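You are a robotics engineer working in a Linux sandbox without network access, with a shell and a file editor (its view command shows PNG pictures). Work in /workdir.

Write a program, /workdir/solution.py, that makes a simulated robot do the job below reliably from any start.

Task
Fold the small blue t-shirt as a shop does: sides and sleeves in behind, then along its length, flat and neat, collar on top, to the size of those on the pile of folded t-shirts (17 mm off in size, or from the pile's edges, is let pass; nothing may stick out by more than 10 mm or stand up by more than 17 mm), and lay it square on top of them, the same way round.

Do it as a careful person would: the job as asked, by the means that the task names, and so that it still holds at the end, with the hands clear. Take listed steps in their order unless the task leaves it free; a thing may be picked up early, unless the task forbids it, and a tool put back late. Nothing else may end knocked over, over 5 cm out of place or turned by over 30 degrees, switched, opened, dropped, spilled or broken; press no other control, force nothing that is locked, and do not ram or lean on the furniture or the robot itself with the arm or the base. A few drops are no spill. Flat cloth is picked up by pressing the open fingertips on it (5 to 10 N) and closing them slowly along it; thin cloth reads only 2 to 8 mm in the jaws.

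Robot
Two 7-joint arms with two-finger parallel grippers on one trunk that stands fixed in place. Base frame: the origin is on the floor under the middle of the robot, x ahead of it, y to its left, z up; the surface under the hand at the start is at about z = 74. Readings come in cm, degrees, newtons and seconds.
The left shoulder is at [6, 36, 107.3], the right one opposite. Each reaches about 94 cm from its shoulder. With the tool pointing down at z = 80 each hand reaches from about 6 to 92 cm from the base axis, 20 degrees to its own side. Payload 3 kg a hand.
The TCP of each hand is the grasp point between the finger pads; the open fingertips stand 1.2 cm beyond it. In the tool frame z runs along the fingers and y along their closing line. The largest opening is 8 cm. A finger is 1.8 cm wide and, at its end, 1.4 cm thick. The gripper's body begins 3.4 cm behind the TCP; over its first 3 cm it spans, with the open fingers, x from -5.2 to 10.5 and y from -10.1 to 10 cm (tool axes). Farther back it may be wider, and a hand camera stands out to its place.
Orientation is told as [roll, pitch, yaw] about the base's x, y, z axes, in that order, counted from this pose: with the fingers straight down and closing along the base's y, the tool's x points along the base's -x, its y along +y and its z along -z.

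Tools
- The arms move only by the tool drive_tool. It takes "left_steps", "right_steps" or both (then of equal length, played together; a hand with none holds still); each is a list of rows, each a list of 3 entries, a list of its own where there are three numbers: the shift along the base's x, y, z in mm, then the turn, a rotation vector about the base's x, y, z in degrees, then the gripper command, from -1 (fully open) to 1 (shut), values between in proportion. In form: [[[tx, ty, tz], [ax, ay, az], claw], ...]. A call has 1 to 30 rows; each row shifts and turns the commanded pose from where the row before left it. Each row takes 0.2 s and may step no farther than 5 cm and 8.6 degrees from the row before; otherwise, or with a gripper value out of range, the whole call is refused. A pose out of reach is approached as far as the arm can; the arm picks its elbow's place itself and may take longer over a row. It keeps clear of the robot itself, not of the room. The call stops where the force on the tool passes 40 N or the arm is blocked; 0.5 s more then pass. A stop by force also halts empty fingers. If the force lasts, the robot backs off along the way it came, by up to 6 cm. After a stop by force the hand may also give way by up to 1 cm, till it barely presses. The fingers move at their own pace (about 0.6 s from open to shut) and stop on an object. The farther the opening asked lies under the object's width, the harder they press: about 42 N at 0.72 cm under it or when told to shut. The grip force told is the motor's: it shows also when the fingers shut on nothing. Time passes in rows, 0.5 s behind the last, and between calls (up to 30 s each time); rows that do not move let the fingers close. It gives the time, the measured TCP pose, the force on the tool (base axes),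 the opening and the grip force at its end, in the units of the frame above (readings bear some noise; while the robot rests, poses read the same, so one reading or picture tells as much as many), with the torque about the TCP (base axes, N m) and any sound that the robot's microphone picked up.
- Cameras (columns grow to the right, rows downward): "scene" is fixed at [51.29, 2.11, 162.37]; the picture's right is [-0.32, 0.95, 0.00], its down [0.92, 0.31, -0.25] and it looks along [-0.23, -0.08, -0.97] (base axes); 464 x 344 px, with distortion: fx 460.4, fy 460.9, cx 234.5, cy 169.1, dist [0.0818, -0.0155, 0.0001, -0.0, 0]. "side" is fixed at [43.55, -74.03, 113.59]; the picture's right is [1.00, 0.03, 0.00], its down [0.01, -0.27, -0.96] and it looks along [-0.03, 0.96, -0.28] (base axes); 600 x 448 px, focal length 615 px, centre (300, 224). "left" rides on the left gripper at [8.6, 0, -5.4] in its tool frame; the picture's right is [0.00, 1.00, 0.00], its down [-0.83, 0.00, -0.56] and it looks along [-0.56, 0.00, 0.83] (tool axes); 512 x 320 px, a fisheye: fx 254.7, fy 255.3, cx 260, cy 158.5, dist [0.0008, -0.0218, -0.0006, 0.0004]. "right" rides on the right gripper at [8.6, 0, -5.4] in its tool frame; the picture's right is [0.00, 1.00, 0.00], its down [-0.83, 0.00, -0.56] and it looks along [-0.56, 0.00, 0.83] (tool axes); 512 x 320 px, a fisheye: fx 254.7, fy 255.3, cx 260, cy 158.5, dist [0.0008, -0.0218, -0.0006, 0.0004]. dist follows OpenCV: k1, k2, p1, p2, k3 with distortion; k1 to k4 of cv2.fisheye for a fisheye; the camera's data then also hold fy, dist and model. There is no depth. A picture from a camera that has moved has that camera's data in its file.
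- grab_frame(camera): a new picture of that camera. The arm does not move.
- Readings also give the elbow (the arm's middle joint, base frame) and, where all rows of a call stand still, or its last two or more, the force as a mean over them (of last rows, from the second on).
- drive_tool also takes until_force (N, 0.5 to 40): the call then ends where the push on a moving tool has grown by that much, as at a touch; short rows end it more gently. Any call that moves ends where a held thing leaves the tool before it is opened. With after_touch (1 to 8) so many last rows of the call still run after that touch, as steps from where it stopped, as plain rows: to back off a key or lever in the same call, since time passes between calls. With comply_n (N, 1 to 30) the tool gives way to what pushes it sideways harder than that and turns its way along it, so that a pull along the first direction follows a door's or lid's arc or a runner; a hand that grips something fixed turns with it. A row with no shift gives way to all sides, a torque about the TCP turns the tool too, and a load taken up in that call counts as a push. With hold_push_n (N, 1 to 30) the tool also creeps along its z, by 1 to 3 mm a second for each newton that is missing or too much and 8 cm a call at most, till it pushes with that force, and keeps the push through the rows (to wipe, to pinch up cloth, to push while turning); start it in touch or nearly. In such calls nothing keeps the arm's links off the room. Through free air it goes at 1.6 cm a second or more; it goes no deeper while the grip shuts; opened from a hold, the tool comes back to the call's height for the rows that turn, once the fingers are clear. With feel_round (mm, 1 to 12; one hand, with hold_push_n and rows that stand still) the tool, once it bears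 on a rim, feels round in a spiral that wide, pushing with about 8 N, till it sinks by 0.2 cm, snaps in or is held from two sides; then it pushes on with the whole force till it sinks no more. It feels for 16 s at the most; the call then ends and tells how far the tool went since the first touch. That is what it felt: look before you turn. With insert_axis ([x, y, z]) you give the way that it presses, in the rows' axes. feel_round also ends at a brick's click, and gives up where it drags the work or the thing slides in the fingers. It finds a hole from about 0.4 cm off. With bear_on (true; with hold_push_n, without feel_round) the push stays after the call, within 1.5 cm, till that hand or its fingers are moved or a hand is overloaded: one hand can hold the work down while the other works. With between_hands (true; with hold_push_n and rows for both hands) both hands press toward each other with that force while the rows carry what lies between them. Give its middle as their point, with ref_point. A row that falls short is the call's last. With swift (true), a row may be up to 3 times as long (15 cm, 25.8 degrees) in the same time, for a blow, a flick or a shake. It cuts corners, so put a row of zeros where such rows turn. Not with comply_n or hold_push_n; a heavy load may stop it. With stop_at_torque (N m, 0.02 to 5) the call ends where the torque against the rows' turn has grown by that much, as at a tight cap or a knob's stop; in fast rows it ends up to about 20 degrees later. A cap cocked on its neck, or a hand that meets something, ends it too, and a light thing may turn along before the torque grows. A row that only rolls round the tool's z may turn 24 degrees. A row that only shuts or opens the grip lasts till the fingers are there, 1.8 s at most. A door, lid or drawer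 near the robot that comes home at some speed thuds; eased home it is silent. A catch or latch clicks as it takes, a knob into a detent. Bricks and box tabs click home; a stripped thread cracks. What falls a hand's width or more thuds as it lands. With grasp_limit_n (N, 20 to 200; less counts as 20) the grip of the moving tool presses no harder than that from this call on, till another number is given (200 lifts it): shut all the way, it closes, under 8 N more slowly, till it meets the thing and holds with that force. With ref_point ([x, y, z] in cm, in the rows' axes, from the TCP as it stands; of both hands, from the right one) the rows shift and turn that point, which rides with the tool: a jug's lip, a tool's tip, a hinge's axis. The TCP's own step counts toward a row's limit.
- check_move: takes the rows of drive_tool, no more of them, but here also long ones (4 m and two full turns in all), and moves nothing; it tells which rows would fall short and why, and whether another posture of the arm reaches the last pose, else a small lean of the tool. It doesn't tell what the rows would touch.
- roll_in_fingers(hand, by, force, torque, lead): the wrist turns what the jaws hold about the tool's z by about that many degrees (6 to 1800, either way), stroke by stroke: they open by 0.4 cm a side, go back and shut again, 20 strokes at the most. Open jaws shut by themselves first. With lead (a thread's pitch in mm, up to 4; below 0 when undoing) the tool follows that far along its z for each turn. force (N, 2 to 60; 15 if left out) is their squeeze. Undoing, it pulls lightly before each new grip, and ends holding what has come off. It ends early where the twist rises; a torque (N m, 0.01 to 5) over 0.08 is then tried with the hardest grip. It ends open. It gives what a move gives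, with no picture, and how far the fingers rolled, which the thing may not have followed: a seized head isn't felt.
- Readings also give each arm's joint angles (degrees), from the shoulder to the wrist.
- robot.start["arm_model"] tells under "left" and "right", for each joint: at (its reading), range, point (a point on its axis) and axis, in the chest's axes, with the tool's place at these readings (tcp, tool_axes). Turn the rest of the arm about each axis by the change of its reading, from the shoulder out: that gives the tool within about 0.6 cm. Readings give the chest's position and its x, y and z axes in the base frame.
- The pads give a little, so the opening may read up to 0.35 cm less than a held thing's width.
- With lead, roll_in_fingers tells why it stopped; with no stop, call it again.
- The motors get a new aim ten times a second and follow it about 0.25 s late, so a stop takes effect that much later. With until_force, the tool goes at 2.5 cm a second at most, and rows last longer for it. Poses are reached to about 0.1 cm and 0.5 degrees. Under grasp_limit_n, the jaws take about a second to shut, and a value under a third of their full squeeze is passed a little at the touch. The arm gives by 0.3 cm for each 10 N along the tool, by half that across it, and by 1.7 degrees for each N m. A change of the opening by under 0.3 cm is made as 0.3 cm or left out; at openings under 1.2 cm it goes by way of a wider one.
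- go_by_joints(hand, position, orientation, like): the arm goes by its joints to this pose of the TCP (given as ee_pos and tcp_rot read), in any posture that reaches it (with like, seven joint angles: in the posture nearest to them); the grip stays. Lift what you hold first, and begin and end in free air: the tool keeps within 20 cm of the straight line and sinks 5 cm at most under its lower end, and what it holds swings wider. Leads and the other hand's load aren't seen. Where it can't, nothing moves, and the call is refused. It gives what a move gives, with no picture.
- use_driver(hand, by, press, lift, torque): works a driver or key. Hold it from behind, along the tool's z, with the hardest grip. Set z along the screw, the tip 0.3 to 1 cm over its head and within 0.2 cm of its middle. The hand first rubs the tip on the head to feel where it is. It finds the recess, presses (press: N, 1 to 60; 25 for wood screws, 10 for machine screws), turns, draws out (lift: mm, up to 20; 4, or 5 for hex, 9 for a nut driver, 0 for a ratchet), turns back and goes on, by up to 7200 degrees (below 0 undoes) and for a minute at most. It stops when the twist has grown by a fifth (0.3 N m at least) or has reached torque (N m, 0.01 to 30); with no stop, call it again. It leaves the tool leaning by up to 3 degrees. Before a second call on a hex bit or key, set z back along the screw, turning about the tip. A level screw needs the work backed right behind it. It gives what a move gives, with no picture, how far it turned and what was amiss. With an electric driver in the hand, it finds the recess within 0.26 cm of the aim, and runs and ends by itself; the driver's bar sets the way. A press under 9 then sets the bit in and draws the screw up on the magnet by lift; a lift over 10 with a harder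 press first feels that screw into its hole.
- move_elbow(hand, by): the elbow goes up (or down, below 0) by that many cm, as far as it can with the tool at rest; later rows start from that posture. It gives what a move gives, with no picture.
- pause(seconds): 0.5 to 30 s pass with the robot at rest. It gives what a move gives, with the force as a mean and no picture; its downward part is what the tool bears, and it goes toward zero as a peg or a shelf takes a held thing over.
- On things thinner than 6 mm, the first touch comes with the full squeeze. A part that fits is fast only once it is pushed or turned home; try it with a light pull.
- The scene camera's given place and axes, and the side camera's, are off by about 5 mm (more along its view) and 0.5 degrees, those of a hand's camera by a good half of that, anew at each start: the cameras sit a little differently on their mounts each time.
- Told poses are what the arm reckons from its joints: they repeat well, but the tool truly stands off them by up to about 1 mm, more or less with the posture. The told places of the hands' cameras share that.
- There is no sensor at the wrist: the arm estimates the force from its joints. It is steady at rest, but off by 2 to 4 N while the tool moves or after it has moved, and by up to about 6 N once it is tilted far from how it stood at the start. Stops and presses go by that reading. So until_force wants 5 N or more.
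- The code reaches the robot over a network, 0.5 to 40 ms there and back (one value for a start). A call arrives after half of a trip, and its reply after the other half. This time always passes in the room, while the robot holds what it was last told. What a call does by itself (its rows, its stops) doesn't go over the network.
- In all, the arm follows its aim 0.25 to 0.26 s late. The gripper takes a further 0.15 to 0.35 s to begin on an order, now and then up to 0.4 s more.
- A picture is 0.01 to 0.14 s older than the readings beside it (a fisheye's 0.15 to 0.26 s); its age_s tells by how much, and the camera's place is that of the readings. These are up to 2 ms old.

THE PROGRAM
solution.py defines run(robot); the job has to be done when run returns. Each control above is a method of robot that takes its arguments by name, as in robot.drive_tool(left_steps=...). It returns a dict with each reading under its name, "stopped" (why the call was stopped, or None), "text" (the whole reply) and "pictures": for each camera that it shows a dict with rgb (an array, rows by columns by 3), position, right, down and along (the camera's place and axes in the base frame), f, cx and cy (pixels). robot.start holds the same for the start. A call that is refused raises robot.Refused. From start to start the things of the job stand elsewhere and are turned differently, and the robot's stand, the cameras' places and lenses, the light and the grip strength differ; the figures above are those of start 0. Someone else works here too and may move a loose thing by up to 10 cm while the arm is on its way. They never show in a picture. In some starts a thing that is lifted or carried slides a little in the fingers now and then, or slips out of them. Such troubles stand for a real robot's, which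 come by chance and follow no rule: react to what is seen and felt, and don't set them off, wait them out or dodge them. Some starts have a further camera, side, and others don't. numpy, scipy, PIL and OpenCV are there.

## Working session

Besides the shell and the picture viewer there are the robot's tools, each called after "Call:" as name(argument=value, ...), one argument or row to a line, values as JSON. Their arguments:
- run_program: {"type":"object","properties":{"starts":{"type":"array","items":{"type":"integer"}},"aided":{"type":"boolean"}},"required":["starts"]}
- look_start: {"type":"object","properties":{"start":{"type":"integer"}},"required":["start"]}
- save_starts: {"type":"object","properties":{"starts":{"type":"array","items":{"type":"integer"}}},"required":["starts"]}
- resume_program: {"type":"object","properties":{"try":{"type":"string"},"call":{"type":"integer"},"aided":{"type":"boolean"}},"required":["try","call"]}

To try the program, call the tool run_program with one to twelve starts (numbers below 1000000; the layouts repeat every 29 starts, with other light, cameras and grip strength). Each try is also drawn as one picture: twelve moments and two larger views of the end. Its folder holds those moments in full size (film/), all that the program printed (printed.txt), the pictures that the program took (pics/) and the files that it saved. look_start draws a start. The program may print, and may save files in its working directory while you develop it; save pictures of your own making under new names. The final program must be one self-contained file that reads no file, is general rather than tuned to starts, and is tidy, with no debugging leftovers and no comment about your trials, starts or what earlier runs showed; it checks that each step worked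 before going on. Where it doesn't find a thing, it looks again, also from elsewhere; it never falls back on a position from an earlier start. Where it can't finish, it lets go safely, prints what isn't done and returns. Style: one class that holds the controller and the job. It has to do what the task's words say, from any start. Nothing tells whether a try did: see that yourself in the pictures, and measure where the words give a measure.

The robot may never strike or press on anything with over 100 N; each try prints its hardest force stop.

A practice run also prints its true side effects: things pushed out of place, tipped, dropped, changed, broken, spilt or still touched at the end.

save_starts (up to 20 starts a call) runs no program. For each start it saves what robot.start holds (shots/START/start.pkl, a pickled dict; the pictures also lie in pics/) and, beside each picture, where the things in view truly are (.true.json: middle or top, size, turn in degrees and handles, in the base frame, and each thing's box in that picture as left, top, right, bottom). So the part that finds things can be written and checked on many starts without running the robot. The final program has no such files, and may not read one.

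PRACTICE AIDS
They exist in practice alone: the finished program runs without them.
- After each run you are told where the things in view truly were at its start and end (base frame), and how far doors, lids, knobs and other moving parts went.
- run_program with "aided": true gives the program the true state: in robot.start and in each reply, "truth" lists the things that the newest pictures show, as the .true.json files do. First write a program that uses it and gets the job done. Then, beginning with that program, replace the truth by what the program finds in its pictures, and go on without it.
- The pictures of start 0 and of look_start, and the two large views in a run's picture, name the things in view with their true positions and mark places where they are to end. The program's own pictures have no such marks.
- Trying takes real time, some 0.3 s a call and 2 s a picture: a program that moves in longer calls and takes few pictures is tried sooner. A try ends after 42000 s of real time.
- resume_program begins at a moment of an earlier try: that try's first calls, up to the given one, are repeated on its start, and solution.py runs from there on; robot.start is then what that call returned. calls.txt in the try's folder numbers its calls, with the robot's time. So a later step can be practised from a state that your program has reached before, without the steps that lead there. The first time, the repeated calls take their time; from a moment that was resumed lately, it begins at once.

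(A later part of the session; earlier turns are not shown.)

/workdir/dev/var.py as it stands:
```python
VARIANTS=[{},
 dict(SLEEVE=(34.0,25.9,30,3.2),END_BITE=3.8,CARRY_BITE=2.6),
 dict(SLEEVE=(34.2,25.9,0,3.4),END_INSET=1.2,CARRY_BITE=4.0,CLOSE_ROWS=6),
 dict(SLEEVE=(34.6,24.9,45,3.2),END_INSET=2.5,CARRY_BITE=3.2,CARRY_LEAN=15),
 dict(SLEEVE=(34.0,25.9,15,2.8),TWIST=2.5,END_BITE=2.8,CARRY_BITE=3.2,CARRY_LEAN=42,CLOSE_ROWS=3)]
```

Call:
run_program(
  starts=[149,178,207,236,265],
  aided=true,
)

```text
start 149: the program ran to its end; ended at 67 s after 71 calls; force stops 0; side effects: none; picture: runs/007_start149/film.png
truly, at the start (base frame, cm): small blue t-shirt middle [54.4, 3.0, 74.2], its own corners (two of the hem, then the upper outer ends) [[30.7, -12.9, 74.2], [31.9, 20.4, 74.2], [66.8, 27.8, 74.3], [65.0, -22.7, 74.3]], the middle of its top edge [74.7, 2.2, 74.2], 100% lying open; folded red t-shirt middle [50.8, -43.1, 77.1], turned -100.0 degrees; folded yellow t-shirt middle [50.6, -43.2, 75.0], turned -103.0 degrees
truly, at the end (base frame, cm): small blue t-shirt middle [52.8, -43.9, 80.2], its own corners (two of the hem, then the upper outer ends) [[61.5, -41.7, 78.7], [55.8, -51.1, 78.6], [61.0, -40.9, 80.6], [59.4, -49.2, 78.7]], the middle of its top edge [61.8, -44.8, 78.4], 24% lying open; folded red t-shirt middle [50.8, -43.1, 77.1], turned -100.0 degrees; folded yellow t-shirt middle [50.6, -43.2, 75.0], turned -103.0 degrees

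start 178: the program crashed; ended at 49 s after 50 calls; force stops 0; side effects: none; picture: runs/007_start178/film.png
truly, at the start (base frame, cm): small blue t-shirt middle [54.4, 3.0, 74.2], its own corners (two of the hem, then the upper outer ends) [[30.7, -12.9, 74.2], [31.9, 20.4, 74.2], [66.8, 27.8, 74.3], [65.0, -22.7, 74.3]], the middle of its top edge [74.7, 2.2, 74.2], 100% lying open; folded red t-shirt middle [50.8, -43.1, 77.1], turned -100.0 degrees; folded yellow t-shirt middle [50.6, -43.2, 75.0], turned -103.0 degrees
truly, at the end (base frame, cm): small blue t-shirt middle [60.0, -2.5, 75.1], its own corners (two of the hem, then the upper outer ends) [[71.2, -6.5, 74.9], [44.6, -5.0, 74.2], [63.5, -5.5, 75.2], [61.7, -21.6, 74.2]], the middle of its top edge [74.1, 1.9, 74.2], 43% lying open; folded red t-shirt middle [50.8, -43.1, 77.1], turned -100.0 degrees; folded yellow t-shirt middle [50.6, -43.2, 75.0], turned -103.0 degrees
Traceback (most recent call last):
  File "solution.py", line 452, in run
    d.run(); d.snap('end', 'side', 'scene')
    ~~~~~^^
  File "solution.py", line 411, in run
    self.carry_over(frame, pile, 78.0, length)
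    ~~~~~~~~~~~~~~~^^^^^^^^^^^^^^^^^^^^^^^^^^^
  File "solution.py", line 352, in carry_over
    self.move(left=[(self.spot(frame, 25, 32, 25), None, None)],
    ~~~~~~~~~^^^^^^^^^^^^^^^^^^^^^^^^^^^^^^^^^^^^^^^^^^^^^^^^^^^
  File "solution.py", line 118, in move
    raise self.Trouble(self.state["stopped"])
<run_path>.ShirtFolder.Trouble: stopped in row 9 (left hand): the arm was blocked; the commanded pose is now the measured one

start 207: the program ran to its end; ended at 71 s after 71 calls; force stops 0; side effects: none; picture: runs/007_start207/film.png
truly, at the start (base frame, cm): small blue t-shirt middle [54.4, 3.0, 74.2], its own corners (two of the hem, then the upper outer ends) [[30.7, -12.9, 74.2], [31.9, 20.4, 74.2], [66.8, 27.8, 74.3], [65.0, -22.6, 74.3]], the middle of its top edge [74.7, 2.3, 74.2], 100% lying open; folded red t-shirt middle [50.8, -43.1, 77.1], turned -100.0 degrees; folded yellow t-shirt middle [50.6, -43.2, 75.0], turned -103.0 degrees
truly, at the end (base frame, cm): small blue t-shirt middle [48.1, -44.1, 79.8], its own corners (two of the hem, then the upper outer ends) [[60.6, -43.8, 78.6], [56.6, -50.5, 79.1], [51.6, -39.2, 79.7], [47.4, -51.3, 80.4]], the middle of its top edge [58.2, -48.9, 78.3], 24% lying open; folded red t-shirt middle [50.8, -43.1, 77.1], turned -100.0 degrees; folded yellow t-shirt middle [50.6, -43.2, 75.0], turned -103.0 degrees

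start 236: the program crashed; ended at 50 s after 50 calls; force stops 0; side effects: none; picture: runs/007_start236/film.png
truly, at the start (base frame, cm): small blue t-shirt middle [54.4, 3.0, 74.2], its own corners (two of the hem, then the upper outer ends) [[30.7, -12.9, 74.2], [31.9, 20.4, 74.2], [66.8, 27.8, 74.3], [65.0, -22.7, 74.3]], the middle of its top edge [74.7, 2.2, 74.2], 100% lying open; folded red t-shirt middle [50.8, -43.1, 77.1], turned -100.0 degrees; folded yellow t-shirt middle [50.6, -43.2, 75.0], turned -103.0 degrees
truly, at the end (base frame, cm): small blue t-shirt middle [63.6, 2.2, 75.4], its own corners (two of the hem, then the upper outer ends) [[74.9, -0.4, 74.6], [74.7, 5.0, 74.5], [65.4, -3.4, 76.0], [65.6, 9.1, 75.5]], the middle of its top edge [74.2, 2.4, 74.2], 24% lying open
Traceback (most recent call last):
  File "solution.py", line 452, in run
    d.run(); d.snap('end', 'side', 'scene')
    ~~~~~^^
  File "solution.py", line 411, in run
    self.carry_over(frame, pile, 78.0, length)
    ~~~~~~~~~~~~~~~^^^^^^^^^^^^^^^^^^^^^^^^^^^
  File "solution.py", line 352, in carry_over
    self.move(left=[(self.spot(frame, 25, 32, 25), None, None)],
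    ~~~~~~~~~^^^^^^^^^^^^^^^^^^^^^^^^^^^^^^^^^^^^^^^^^^^^^^^^^^^
  File "solution.py", line 118, in move
    raise self.Trouble(self.state["stopped"])
<run_path>.ShirtFolder.Trouble: stopped in row 7 (left hand): the arm was blocked (forearm on something outside); the commanded pose is now the measured one

start 265: the program ran to its end; ended at 70 s after 71 calls; force stops 0; side effects: none; picture: runs/007_start265/film.png
truly, at the start (base frame, cm): small blue t-shirt middle [54.4, 3.0, 74.2], its own corners (two of the hem, then the upper outer ends) [[30.7, -12.9, 74.2], [31.9, 20.4, 74.2], [66.8, 27.8, 74.3], [65.0, -22.7, 74.3]], the middle of its top edge [74.7, 2.2, 74.2], 100% lying open; folded red t-shirt middle [50.8, -43.1, 77.1], turned -100.0 degrees; folded yellow t-shirt middle [50.6, -43.2, 75.0], turned -103.0 degrees
truly, at the end (base frame, cm): small blue t-shirt middle [49.9, -43.1, 79.7], its own corners (two of the hem, then the upper outer ends) [[60.2, -38.3, 78.3], [59.1, -50.5, 78.7], [54.2, -37.8, 80.5], [50.7, -50.1, 79.9]], the middle of its top edge [60.4, -45.3, 78.3], 27% lying open; folded red t-shirt middle [50.8, -43.1, 77.1], turned -100.0 degrees; folded yellow t-shirt middle [50.6, -43.2, 75.0], turned -103.0 degrees
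```

```bash
cd /workdir
rm -f /tmp/m.png; cd runs; ls 007_start265/*.png | xargs -n1 basename | tr '\n' ' '; for s in 149 178 207 236 265; do echo == $s; grep -vE "^  " 007_start$s/log.txt; done; tail -4 007_start236/log.txt;  tail -4 007_start178/log.txt
```

```text
00look_left.png 00look_right.png 01look_left.png 01look_right.png 02pinch_left.png 02pinch_right.png 03over_left.png 03over_right.png 04open_left.png 04open_right.png 05look_left.png 05look_right.png 06look_left.png 06look_right.png 07pinch_left.png 07pinch_right.png 08over_left.png 08over_right.png 09open_left.png 09open_right.png 10look_left.png 10look_right.png 11look_left.png 11look_right.png 12pinch_left.png 12pinch_right.png 13over_left.png 13over_right.png 14open_left.png 14open_right.png 15look_right.png 16pinch_right.png 17hang_left.png 17hang_right.png 17hang_side.png 18hang_left.png 18hang_right.png 18hang_side.png 19laid_left.png 19laid_right.png 19laid_side.png 20look_right.png 21end_scene.png 21end_side.png film.png == 149
{}
survey [31.3   3.62 -1.48] 0.91 [ 50.59 -43.33  -9.46] 21.54 17.89
close look [31.52  3.85 -1.99] 1.0
pinch [(0.23, 28.7), (0.33, 11.1)]
first side [31.4   3.1  -2.01] 0.96 [-8.21  0.  ]
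close look [31.61  3.31 -2.51] 0.94
pinch [(0.26, 24.3), (0.26, 28.6)]
strip [31.    4.74 -3.04] 0.69 [18.28 18.02]
pinch [(0.36, 29.4), (0.33, 28.7)]
packet [31.02  5.21 -3.5 ] [18.5  17.23] 23.05 22.43
pinch [(0.36, 29.1)]
hang
hang
laid
== 178
{'SLEEVE': (34.0, 25.9, 30, 3.2), 'END_BITE': 3.8, 'CARRY_BITE': 2.6}
survey [31.02  3.2  -1.85] 0.89 [ 50.47 -43.38  -9.46] 21.77 18.02
close look [31.47  3.08 -1.03] 0.87
pinch [(0.0, 8.3), (0.17, 31.2)]
first side [30.72  1.99 -1.45] 0.76 [-7.54 -0.2 ]
close look [30.98  3.17 -2.03] 0.95
pinch [(0.41, 8.8), (0.0, 24.9)]
strip [31.21  3.84 -9.29] 0.6 [18.22 24.76]
pinch [(0.0, 24.2), (0.2, 6.7)]
== 207
{'SLEEVE': (34.2, 25.9, 0, 3.4), 'END_INSET': 1.2, 'CARRY_BITE': 4.0, 'CLOSE_ROWS': 6}
survey [30.58  3.36 -2.04] 0.93 [ 50.1  -43.34  -9.16] 21.44 17.79
close look [31.24  3.87 -2.38] 0.98
pinch [(0.22, 37.7), (0.32, 18.3)]
first side [30.63  3.37 -2.97] 0.98 [-8.64  0.01]
close look [30.98  3.23 -2.23] 0.97
pinch [(0.29, 41.1), (0.32, 7.9)]
strip [30.84  4.18 -2.83] 0.7 [18.3  16.77]
pinch [(0.26, 41.0), (0.32, 41.7)]
packet [30.9   5.51 -4.82] [18.49 17.61] 23.27 22.04
pinch [(0.8, 13.2)]
hang
hang
laid
== 236
{'SLEEVE': (34.6, 24.9, 45, 3.2), 'END_INSET': 2.5, 'CARRY_BITE': 3.2, 'CARRY_LEAN': 15}
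survey [31.04  3.45 -2.18] 0.93 [ 50.19 -43.73  -9.46] 21.93 18.35
close look [31.2   3.63 -1.93] 0.71
pinch [(0.36, 8.2), (0.27, 44.3)]
first side [30.59  3.06 -1.85] 0.96 [-8.06  0.01]
close look [31.43  2.7  -0.93] 0.64
pinch [(0.42, 10.5), (0.25, 14.9)]
strip [31.17  2.68 -2.05] 0.53 [16.87 15.49]
pinch [(0.36, 44.6), (0.23, 43.7)]
== 265
{'SLEEVE': (34.0, 25.9, 15, 2.8), 'TWIST': 2.5, 'END_BITE': 2.8, 'CARRY_BITE': 3.2, 'CARRY_LEAN': 42, 'CLOSE_ROWS': 3}
survey [31.05  3.65 -2.01] 0.98 [ 50.29 -43.14  -8.75] 21.8 18.08
close look [31.25  3.69 -2.1 ] 0.88
pinch [(0.2, 32.4), (0.0, 1.6)]
first side [31.12  3.4  -1.85] 0.96 [-10.19   0.04]
close look [31.16  3.69 -2.15] 0.92
pinch [(0.27, 10.0), (0.34, 11.3)]
strip [30.73  3.7  -1.35] 0.77 [19.68 16.49]
pinch [(0.31, 33.1), (0.34, 33.3)]
packet [30.77  5.18 -3.72] [19.18 19.01] 22.8 23.09
pinch [(0.41, 32.5)]
hang
hang
laid
  t=47.4  |l [76.91, 7.03, 84.18] err[-0.2   0.05 -0.02] F[4.5, 0.0, -1.6] o2.96 g0 |r [76.57, -4.92, 84.11] err[-0.11 -0.03 -0.09] F[2.0, 0.9, -0.4] o3.03 g0
    J [38.61, 35.31, 109.59] [-12.8, 81.5, 73.2, 61.3, -73.9, 79.7, -46.3] [36.19, -27.59, 116.4] [9.3, 60.3, 24.1, 62.4, -23.5, 61.8, -54.5]
  t=50.1 stopped in row 7 (left hand): the arm was blocked (forearm on something outside); the commanded pose is now the measured one |l [64.78, 22.9, 94.09] err[0. 0. 0.] F[3.9, 0.6, 1.6] o2.96 g0 |r [65.53, -2.54, 92.21] err[0. 0. 0.] F[-0.1, 0.7, -1.0] o4.03 g0
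    J [29.2, 54.39, 121.1] [-54.5, 62.3, 83.4, 109.9, -65.6, 75.0, -41.9] [30.1, -29.9, 128.49] [4.8, 36.3, 29.3, 94.2, -20.5, 54.8, -46.6]
  t=45.1  |l [75.44, 3.94, 77.38] err[0. 0. 0.] F[0.4, -0.6, 0.7] o2.99 g0 |r [73.9, -10.61, 77.67] err[0. 0. 0.] F[-0.9, -1.2, 0.6] o3.02 g0
    J [38.39, 32.41, 108.19] [-6.3, 81.1, 60.3, 59.8, -66.1, 69.7, -52.7] [34.21, -24.48, 119.11] [23.2, 54.2, -3.4, 80.0, 4.0, 46.1, -62.3]
  t=48.9 stopped in row 9 (left hand): the arm was blocked; the commanded pose is now the measured one |l [63.0, 24.97, 96.98] err[0. 0. 0.] F[0.4, -1.6, 0.0] o2.99 g0 |r [60.77, -4.63, 94.22] err[0. 0. 0.] F[-0.1, -0.5, 2.3] o4.00 g0
    J [25.29, 53.3, 127.1] [-60.2, 49.2, 82.6, 115.4, -54.4, 67.4, -56.2] [22.8, -25.81, 133.39] [32.2, 22.4, -2.6, 107.8, 1.4, 49.9, -51.8]
```

View /workdir/runs/007_start265/film.png

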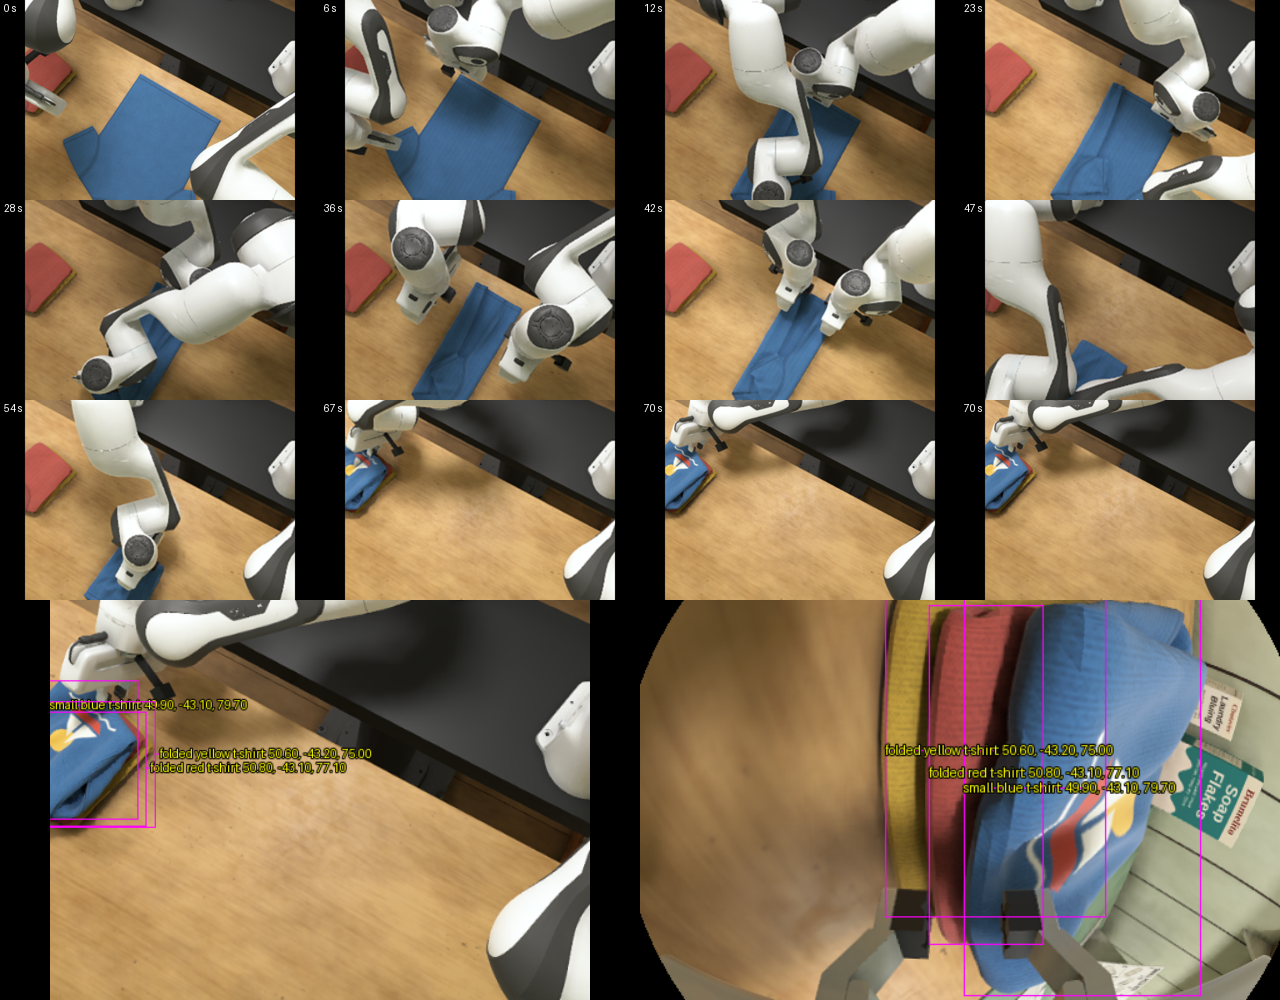

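```bash
cd /workdir; ls; ls runs; cat src.py
```

```text
dev
pics
runs
shots
solution.py
src.py
start0
002_start1
004_start1
005_start1
005_start18
005_start26
005_start4
006_start120
006_start149
006_start178
006_start207
006_start236
006_start33
006_start62
006_start91
007_start149
007_start178
007_start207
007_start236
007_start265
"""Fold a t-shirt as a shop does and lay it on the pile of folded ones.

Lengths are in cm and angles in degrees. A frame is (x, y, heading) on the table; its
own coordinates are (along, across), with "along" pointing from the hem to the collar.
"""
import cv2
import numpy as np
from scipy.ndimage import map_coordinates
from scipy.optimize import least_squares
from scipy.spatial.transform import Rotation


class ShirtFolder:
    HANDS = ("left", "right")
    SIDE = {"left": 1, "right": -1}

    # Half of the shirt's outline, from the middle of the hem to the middle of the neck.
    HALF_OUTLINE = np.array([(0, 0), (0, 16.65), (26.2, 16.65), (24.8, 20.45), (33.8, 26.05),
                             (39.35, 16.75), (40.85, 13.45), (43.3, 7.2), (44.9, 5.45),
                             (43.5, 2.8), (43.15, 0)])
    LENGTH = 44.9
    FINGERTIP = 1.2

    # The top view that all pictures are mapped to.
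    CELL = 0.2
    GRID_X = np.arange(8, 102, CELL, dtype=np.float32)
    GRID_Y = np.arange(-85, 75, CELL, dtype=np.float32)

    SLEEVE = (34.0, 25.9, 15, 3.2)
    HEM = (1.8, 16.65, 0, 3.0)
    FOLD_IN = (0.15, 0.15)
    TWIST = 1.0
    END_BITE = 3.2
    END_INSET = 1.8
    CARRY_BITE = 3.2
    CARRY_LEAN = 35
    CLOSE_ROWS = 4

    class Trouble(Exception):
        """A step did not work."""

    def __init__(self, robot):
        self.robot = robot
        self.state = robot.start
        self.table = 74.0
        self.aim = {}
        self.gap = {hand: self.state[hand + "_opening"] for hand in self.HANDS}
        for hand in self.HANDS:
            self.resync(hand)

    # ------------------------------------------------------------------ geometry

    @staticmethod
    def heading(angle):
        return np.array([np.cos(np.radians(angle)), np.sin(np.radians(angle))])

    def to_base(self, frame, local):
        c, s = self.heading(frame[2])
        return np.asarray(local) @ np.array([[c, s], [-s, c]]) + frame[:2]

    def to_local(self, frame, points):
        c, s = self.heading(frame[2])
        return (np.asarray(points)[..., :2] - frame[:2]) @ np.array([[c, -s], [s, c]])

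    def spot(self, frame, along, across, height):
        """The TCP's place with the fingertips this high above a point of the frame."""
        return np.append(self.to_base(frame, (along, across)), self.table + self.FINGERTIP + height)

    def attitude(self, yaw, lean=0.0, toward=0.0):
        """Fingers down, turned by yaw, with their tips leaning toward a heading."""
        axis = np.append(self.heading(toward - 90), 0)
        return Rotation.from_rotvec(lean * axis, degrees=True) * Rotation.from_euler("z", yaw, degrees=True)

    # -------------------------------------------------------------------- motion

    def place_of(self, hand):
        return np.array(self.state[hand + "_ee_pos"], float)

    def resync(self, hand):
        self.aim[hand] = (self.place_of(hand), Rotation.from_euler("xyz", self.state[hand + "_tcp_rot"], degrees=True))

    def rows_for(self, paths):
        """Rows through each hand's waypoints (place, attitude, opening; None keeps the last)."""
        now = {hand: (*self.aim[hand], self.gap[hand]) for hand in paths}
        rows = {hand: [] for hand in paths}
        for waypoints in zip(*paths.values()):
            legs, count = {}, 1
            for hand, waypoint in zip(paths, waypoints):
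                goal = tuple(old if new is None else new for old, new in zip(now[hand], waypoint))
                shift = np.asarray(goal[0]) - now[hand][0]
                turn = (goal[1] * now[hand][1].inv()).as_rotvec(degrees=True)
                count = max(count, int(np.ceil(max(np.linalg.norm(shift) / 4.8, np.linalg.norm(turn) / 8.4))))
                legs[hand] = (shift, turn, float(np.clip(1 - goal[2] / 4, -1, 1)))
                now[hand] = goal
            for hand, (shift, turn, claw) in legs.items():
                rows[hand] += [[(10 * shift / count).tolist(), (turn / count).tolist(), claw]] * count
        return rows

    def drive(self, rows, **options):
        self.state = self.robot.drive_tool(**{hand + "_steps": steps for hand, steps in rows.items()}, **options)
        for hand, steps in rows.items():
            place, attitude = self.aim[hand]
            for shift, turn, claw in steps:
                place = place + np.array(shift) / 10
                attitude = Rotation.from_rotvec(turn, degrees=True) * attitude
            self.aim[hand] = (place, attitude)
            self.gap[hand] = 4 * (1 - claw)
            if self.state["stopped"] or np.linalg.norm(place - self.place_of(hand)) > 1.0:
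                self.resync(hand)
            elif "hold_push_n" in options:
                place[2] = self.place_of(hand)[2] - 0.03 * options["hold_push_n"]

    def move(self, **paths):
        rows = self.rows_for(paths)
        for first in range(0, len(next(iter(rows.values()))), 30):
            self.drive({hand: steps[first:first + 30] for hand, steps in rows.items()})
            if self.state["stopped"]:
                raise self.Trouble(self.state["stopped"])

    # -------------------------------------------------------------------- vision

    def look(self, *cameras):
        return [self.robot.grab_frame(camera=camera)["pictures"][camera] for camera in cameras]

    @staticmethod
    def project(picture, x, y, z):
        """Pixel coordinates of base-frame points; -1 where the camera cannot see them."""
        offset = [v - np.float32(p) for v, p in zip((x, y, z), picture["position"])]
        a, b, depth = (sum(v * np.float32(c) for v, c in zip(offset, picture[axis]))
                       for axis in ("right", "down", "along"))
        k = [float(v) for v in picture.get("dist", np.zeros(5))]
        if picture.get("model") == "fisheye":
            radius = np.hypot(a, b) + 1e-6
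            angle = np.arctan2(radius, depth)
            t = angle * angle
            scale = angle * (1 + t * (k[0] + t * (k[1] + t * (k[2] + t * k[3])))) / radius
            seen = angle < 1.0
        else:
            front = np.maximum(depth, 1)
            t = np.minimum((a * a + b * b) / (front * front), 1)
            scale = (1 + t * (k[0] + t * (k[1] + t * k[4]))) / front
            seen = (depth > 1) & (t < 0.8)
        column = picture["f"] * a * scale + picture["cx"]
        row = picture.get("fy", picture["f"]) * b * scale + picture["cy"]
        return np.where(seen, column, -1).astype(np.float32), row.astype(np.float32)

    def top_view(self, picture, colour, z):
        """Two masks on the plane at height z: the cloth of that colour, and what lies round it."""
        r, g, b = cv2.split(cv2.GaussianBlur(picture["rgb"].astype(np.float32), (0, 0), 0.7))
        cool = (b - r) / (r + g + b + 15)
        if colour == "blue":
            sure = (cool > 0.12) & (b > 1.1 * g)
            score = np.where(cv2.dilate(sure.astype(np.uint8), np.ones((5, 5))) > 0, cool, np.minimum(cool, -0.02))
            around = cool < -0.1
        else:
            score = (r - 2 * g + b) / (r + g + b + 15) - 0.09
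            around = (cool < -0.1) & (score < -0.05)
        maps = self.project(picture, self.GRID_X[:, None], self.GRID_Y[None, :], np.float32(z))
        cloth = cv2.remap(score, *maps, cv2.INTER_LINEAR, borderValue=-1) > 0
        cloth = cv2.morphologyEx(cloth.astype(np.uint8), cv2.MORPH_OPEN, cv2.getStructuringElement(cv2.MORPH_CROSS, (3, 3)))
        return cloth > 0, cv2.remap(around.astype(np.uint8), *maps, cv2.INTER_NEAREST) > 0

    def cells(self, mask):
        return np.column_stack([self.GRID_X[rows], self.GRID_Y[columns]]).astype(float)

    def edge_points(self, view):
        """Points where the cloth borders on the table or the pile, and not on a finger."""
        cloth, around = (mask.astype(np.uint8) for mask in view)
        rim = cv2.morphologyEx(cloth, cv2.MORPH_GRADIENT, cv2.getStructuringElement(cv2.MORPH_CROSS, (3, 3)))
        return self.cells((rim > 0) & (cv2.dilate(around, np.ones((7, 7), np.uint8)) > 0))

    def shape(self, right=-30.0, left=30.0, hem=0.0):
        """The shirt's outline once everything beyond the given lines is folded in."""
        outline = np.vstack([self.HALF_OUTLINE, self.HALF_OUTLINE[::-1] * (1, -1)])
        mask = np.zeros((1000, 1000), np.uint8)
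        cv2.fillPoly(mask, [np.round((outline[:, ::-1] * 10 + (500, 200)) * 16).astype(np.int32)], 1, shift=4)
        mask[:200 + round(hem * 10)] = 0
        mask[:, :500 + round(right * 10)] = 0
        mask[:, 501 + round(left * 10):] = 0
        distance = cv2.distanceTransform(1 - mask, cv2.DIST_L2, 5) - cv2.distanceTransform(mask, cv2.DIST_L2, 5)
        return distance / 10

    @staticmethod
    def outside(shape, local):
        """Signed distance of points from a shape's outline."""
        return map_coordinates(shape, (local * 10 + (200, 500)).T, order=1, mode="nearest")

    def search(self, views, shape):
        """The frame in which the shape best covers the cloth that the views show."""
        score = np.clip(sum(cloth.astype(np.float32) - around for cloth, around in views), -1, 1)
        score = cv2.copyMakeBorder(score[::5, ::5], 36, 36, 36, 36, cv2.BORDER_CONSTANT, value=0)
        offsets = np.stack(np.meshgrid(np.arange(-36, 37), np.arange(-36, 37), indexing="ij"), -1).reshape(-1, 2)
        best = (-np.inf, None)
        for angle in range(-180, 180, 5):
            local = self.to_local(np.array([0, 0, angle]), offsets) + (self.LENGTH / 2, 0)
            stamp = (self.outside(shape, local) < 0).astype(np.float32).reshape(73, 73)
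            _, value, _, (column, row) = cv2.minMaxLoc(cv2.matchTemplate(score, stamp, cv2.TM_CCORR))
            if value > best[0]:
                middle = np.array([self.GRID_X[0] + row, self.GRID_Y[0] + column])
                best = (value, np.append(middle - self.heading(angle) * self.LENGTH / 2, angle))
        return best[1]

    def fit(self, points, shape, frame, keep=None):
        """Refine a frame on edge points; also gives the share of them that lie on the outline."""
        if keep is not None:
            points = points[keep(self.to_local(frame, points))]
        if len(points) < 100:
            return frame, 0.0
        points = points[::max(1, len(points) // 800)]
        for reach in (1.5, 0.3):
            frame = least_squares(lambda f: self.outside(shape, self.to_local(f, points)), frame, loss="cauchy",
                                  f_scale=reach, diff_step=None, max_nfev=25).x
        return frame, float(np.mean(np.abs(self.outside(shape, self.to_local(frame, points))) < 0.8))

    def edges(self, pictures, colour, z):
        return np.vstack([self.edge_points(self.top_view(picture, colour, z)) for picture in pictures])

    @staticmethod
    def line(along, across):
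        """Robust straight line across = offset + slope * along."""
        return least_squares(lambda p: p[0] + p[1] * along - across, (np.median(across), 0), loss="cauchy", f_scale=0.2).x

    def square_up(self, points, frame, start, end):
        """Centre a frame between the two folded sides; gives it with the width at both ends."""
        local = self.to_local(frame, points)
        local = local[(local[:, 0] > start + 2) & (local[:, 0] < end - 4) & (np.abs(local[:, 1]) > 5) & (np.abs(local[:, 1]) < 14)]
        sides = [local[local[:, 1] * side > 0] for side in (1, -1)]
        if min(len(side) for side in sides) < 30:
            raise self.Trouble("the folded sides are not seen")
        left, right = (self.line(*side.T) for side in sides)
        offset, slope = (left + right) / 2
        frame = np.append(self.to_base(frame, (0, offset)), frame[2] + np.degrees(np.arctan(slope)))
        return frame, [(left - right) @ (1, along) for along in (start, end)]

    def find_pile(self, picture, z):
        """Frame (middle, heading of the collar) and size of the pile's top shirt."""
        cloth, _ = self.top_view(picture, "red", z)
        count, labels, stats, _ = cv2.connectedComponentsWithStats(cloth.astype(np.uint8))
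        if count < 2:
            return None
        points = self.cells(labels == 1 + np.argmax(stats[1:, cv2.CC_STAT_AREA]))
        if len(points) * self.CELL ** 2 < 250:
            return None
        middle, size, angle = cv2.minAreaRect(points.astype(np.float32))
        frame = np.array([*middle, angle + (90 if size[0] < size[1] else 0)])
        local = self.to_local(frame, points)
        centre, horns = local[np.abs(local[:, 1]) < 1.5, 0], local[np.abs(np.abs(local[:, 1]) - 5) < 1.5, 0]
        if horns.max() - centre.max() < centre.min() - horns.min():
            frame[2] += 180
        frame[2] = (frame[2] + 180) % 360 - 180
        return frame, max(size), min(size)

    # --------------------------------------------------------------------- cloth

    def edge_grip(self, point, outward, bite, yaw):
        """A pinch on an edge: the outer finger comes down on the table just beside it."""
        return {"middle": point + self.heading(outward) * (0.35 - bite / 2), "outward": outward, "bite": bite, "yaw": yaw}

    def over(self, grip, height):
        place = np.append(grip["middle"], self.table + self.FINGERTIP + height)
        return place, self.attitude(grip["yaw"], 3, grip["outward"] + 180), grip["bite"]

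    def pinch(self, grips, height=0.7):
        """Press the open fingertips down and sweep the edge in against the inner finger."""
        self.move(**{hand: [self.over(grip, height + 1), self.over(grip, height)] for hand, grip in grips.items()})
        paths = {}
        for hand, grip in grips.items():
            inward = -np.append(self.heading(grip["outward"]), 0) * grip["bite"] / 2
            paths[hand] = [(None, None, None)] * 2 + [
                (self.aim[hand][0] + inward * share, None, grip["bite"] * (1 - share))
                for share in np.linspace(0, 1, self.CLOSE_ROWS + 1)[1:]] + [(None, None, 0)]
        self.drive(self.rows_for(paths), hold_push_n=7)

    def turn_over(self, frame, grips, axis, creases, heights, yaws):
        """Swing the held edge over the crease, in half an ellipse, and lay it down."""
        paths = {}
        for hand in grips:
            start = self.to_local(frame, self.aim[hand][0])
            radius = start[axis] - creases[hand]
            paths[hand] = []
            for share in np.linspace(0, 1, 15)[1:]:
                local = start.copy()
                local[axis] = creases[hand] + radius * np.cos(np.pi * share)
                height = 0.88 * abs(radius) * np.sin(np.pi * share) + 0.3 + (heights[hand] - 0.3) * share
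                yaw = grips[hand]["yaw"] + (yaws[hand] - grips[hand]["yaw"]) * share
                paths[hand].append((self.spot(frame, *local, height), self.attitude(yaw), None))
        self.move(**paths)

    def let_go(self, onward):
        """Open with the rear finger at rest, tip the held edge over with it, and rise."""
        paths = {}
        for hand, angle in onward.items():
            place, ahead, up = self.aim[hand][0], np.append(self.heading(angle), 0), np.array([0, 0, 1.0])
            paths[hand] = [(place + 0.5 * ahead, None, 1.5), (place + 1.3 * ahead, None, 3.0),
                           (place + 2.2 * ahead, None, None), (place + 3.2 * ahead, None, None),
                           (place + 4.2 * ahead + 0.3 * up, None, None), (place + 5 * ahead + 3 * up, None, None),
                           (place + 5 * ahead + 7 * up, None, None)]
        self.move(**paths)

    # ----------------------------------------------------------------------- job

    def stand_back(self, frame):
        self.move(**{hand: [(self.spot(frame, 12, 19 * side, 30), self.attitude(frame[2], 14, frame[2] + 180), 4.0)]
                     for hand, side in self.SIDE.items()})
        return self.look(*self.HANDS)

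    def side_grips(self, frame, far, near):
        side = self.SIDE[far]
        grips = {}
        for hand, (along, across, skew, bite) in ((far, self.SLEEVE), (near, self.HEM)):
            grips[hand] = self.edge_grip(self.to_base(frame, (along, side * across)), frame[2] + side * (90 - skew),
                                         bite, frame[2] - side * skew)
        return grips

    def fold_side(self, frame, far, near, crease):
        side = self.SIDE[far]
        shape = self.shape()
        self.move(**{hand: [self.over(grip, 10)] for hand, grip in self.side_grips(frame, far, near).items()})
        points = self.edges(self.look(*self.HANDS), "blue", self.table + 0.2)
        frame, match = self.fit(points, shape, frame, lambda local: local[:, 1] * side > -5)
        self.note("close look", frame, match)
        grips = self.side_grips(frame, far, near)
        self.pinch(grips)
        skew = self.SLEEVE[2] * self.TWIST
        self.turn_over(frame, grips, 1, {far: side * (crease + self.FOLD_IN[0]), near: side * (crease + self.FOLD_IN[1])},
                       {far: 1.4 if side < 0 else 1.8, near: 1.1}, {far: frame[2] + side * skew, near: frame[2]})
        self.let_go({far: frame[2] - side * (90 - skew), near: frame[2] - side * 90})
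        return frame

    def end_grips(self, frame, width):
        return {hand: self.edge_grip(self.to_base(frame, (0, side * (width / 2 - self.END_INSET))), frame[2] + 180,
                                     self.END_BITE, frame[2] - 90 * side) for hand, side in self.SIDE.items()}

    def fold_length(self, frame, width, length):
        self.move(**{hand: [(self.spot(frame, 14, 13 * side, 22), self.attitude(frame[2] - 90 * side), 4.0)]
                     for hand, side in self.SIDE.items()})
        points = self.edges(self.look(*self.HANDS), "blue", self.table + 0.5)
        frame, match = self.fit(points, self.shape(-width / 2, width / 2), frame)
        frame, widths = self.square_up(points, frame, 0, self.LENGTH)
        self.note("strip", frame, match, widths)
        grips = self.end_grips(frame, widths[0])
        self.move(**{hand: [self.over(grip, 5)] for hand, grip in grips.items()})
        self.pinch(grips, 1.2)
        crease = self.LENGTH - length - 0.2
        self.turn_over(frame, grips, 0, dict.fromkeys(grips, crease), dict.fromkeys(grips, 2.0),
                       {hand: grip["yaw"] for hand, grip in grips.items()})
        self.let_go(dict.fromkeys(grips, frame[2]))
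        return frame

    def carry_over(self, frame, pile, top, length):
        self.move(left=[(self.spot(frame, 25, 32, 25), None, None)],
                  right=[(self.spot(frame, 28, -3, 22), self.attitude(frame[2] + 90), 4.0)])
        points = self.edges(self.look("right"), "blue", self.table + 1.0)
        frame, widths = self.square_up(points, frame, self.LENGTH - length, self.LENGTH)
        local = self.to_local(frame, points)
        crease = np.median(local[(np.abs(local[:, 1]) < 3) & (local[:, 0] < 30), 0])
        self.note("packet", frame, widths, crease, local[:, 0].max() - crease)
        grip = self.edge_grip(self.to_base(frame, (crease, 0)), frame[2] + 180, self.CARRY_BITE, frame[2] + 90)
        self.move(right=[self.over(grip, 6)])
        self.pinch({"right": grip}, 1.6)
        start = self.to_local(frame, self.aim["right"][0])
        self.move(right=[(self.spot(frame, start[0] + 12 * share ** 1.5, start[1], 28 * share), self.attitude(grip["yaw"]), None)
                         for share in np.linspace(0, 1, 11)[1:]])
        self.note("hang")
        rise = top - self.table
        begin, end = self.aim["right"][0], self.spot(pile, length / 2 + 3, 0, 28)
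        yaw = pile[2] - 90
        self.move(right=[(begin + (end - begin) * share, self.attitude(grip["yaw"] + (yaw - grip["yaw"]) * share), None)
                         for share in (1 / 3, 2 / 3, 1)])
        self.note("hang")
        hang = length - 2
        path = [(self.spot(pile, length / 2 + 3, 0, rise + hang - 1.5), None, None),
                (self.spot(pile, length / 2 + 1, 0, rise + hang - 1.5), None, None),
                (self.spot(pile, length / 2 - 1, 0, rise + hang - 1.5), None, None)]
        for share in np.linspace(0, 1, 13)[1:]:
            tips = self.spot(pile, length / 2 - 1 - (length - 3) * share, 0, rise + (hang - 1.5) * (1 - share) + 1.3 * share)
            attitude = self.attitude(yaw, self.CARRY_LEAN * share, pile[2])
            path.append((tips + self.FINGERTIP * (attitude.apply((0, 0, 1)) - (0, 0, 1)), attitude, None))
        self.move(right=path)
        self.note("laid")
        place, back, up = self.aim["right"][0], -np.append(self.heading(pile[2]), 0), np.array([0, 0, 1.0])
        self.move(right=[(place + 0.3 * back, None, 1.6), (place + 0.8 * back, None, 2.4), (place + 2 * back + 0.5 * up, None, None),
                         (place + 4 * back + 2 * up, None, None), (place + 5 * back + 6 * up, None, None),
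                         (self.spot(pile, 0, 0, 25), self.attitude(yaw, 20, pile[2] + 90), None)])
        self.look("right")

    def note(self, *things):
        pass

    def run(self):
        views = [self.top_view(picture, "blue", self.table + 0.2) for picture in self.state["pictures"].values()]
        shape = self.shape()
        frame = self.search(views, shape)
        self.move(left=[(self.spot(frame, 12, 12, 32), self.attitude(frame[2], 14, frame[2] + 180), 4.0)],
                  right=[(np.array([47, -42, 110.0]), self.attitude(0, 14, 180), 4.0)])
        pictures = self.look(*self.HANDS)
        frame, match = self.fit(self.edges(pictures, "blue", self.table + 0.2), shape, frame)
        pile, length, width = self.find_pile(pictures[1], 77.3)
        self.note("survey", frame, match, pile, length, width)
        length, width = 22.9, 18.9
        frame = self.fold_side(frame, "right", "left", width / 2)
        points = self.edges(self.stand_back(frame), "blue", self.table + 0.3)
        frame, match = self.fit(points, shape, frame, lambda local: local[:, 1] > -5)
        local = self.to_local(frame, points)
        local = local[(local[:, 1] < -5) & (local[:, 0] > 2) & (local[:, 0] < 40)]
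        self.note("first side", frame, match, self.line(*local.T))
        frame = self.fold_side(frame, "left", "right", width / 2)
        self.stand_back(frame)
        frame = self.fold_length(frame, width, length)
        self.carry_over(frame, pile, 78.0, length)


def run(robot):
    ShirtFolder(robot).run()
```

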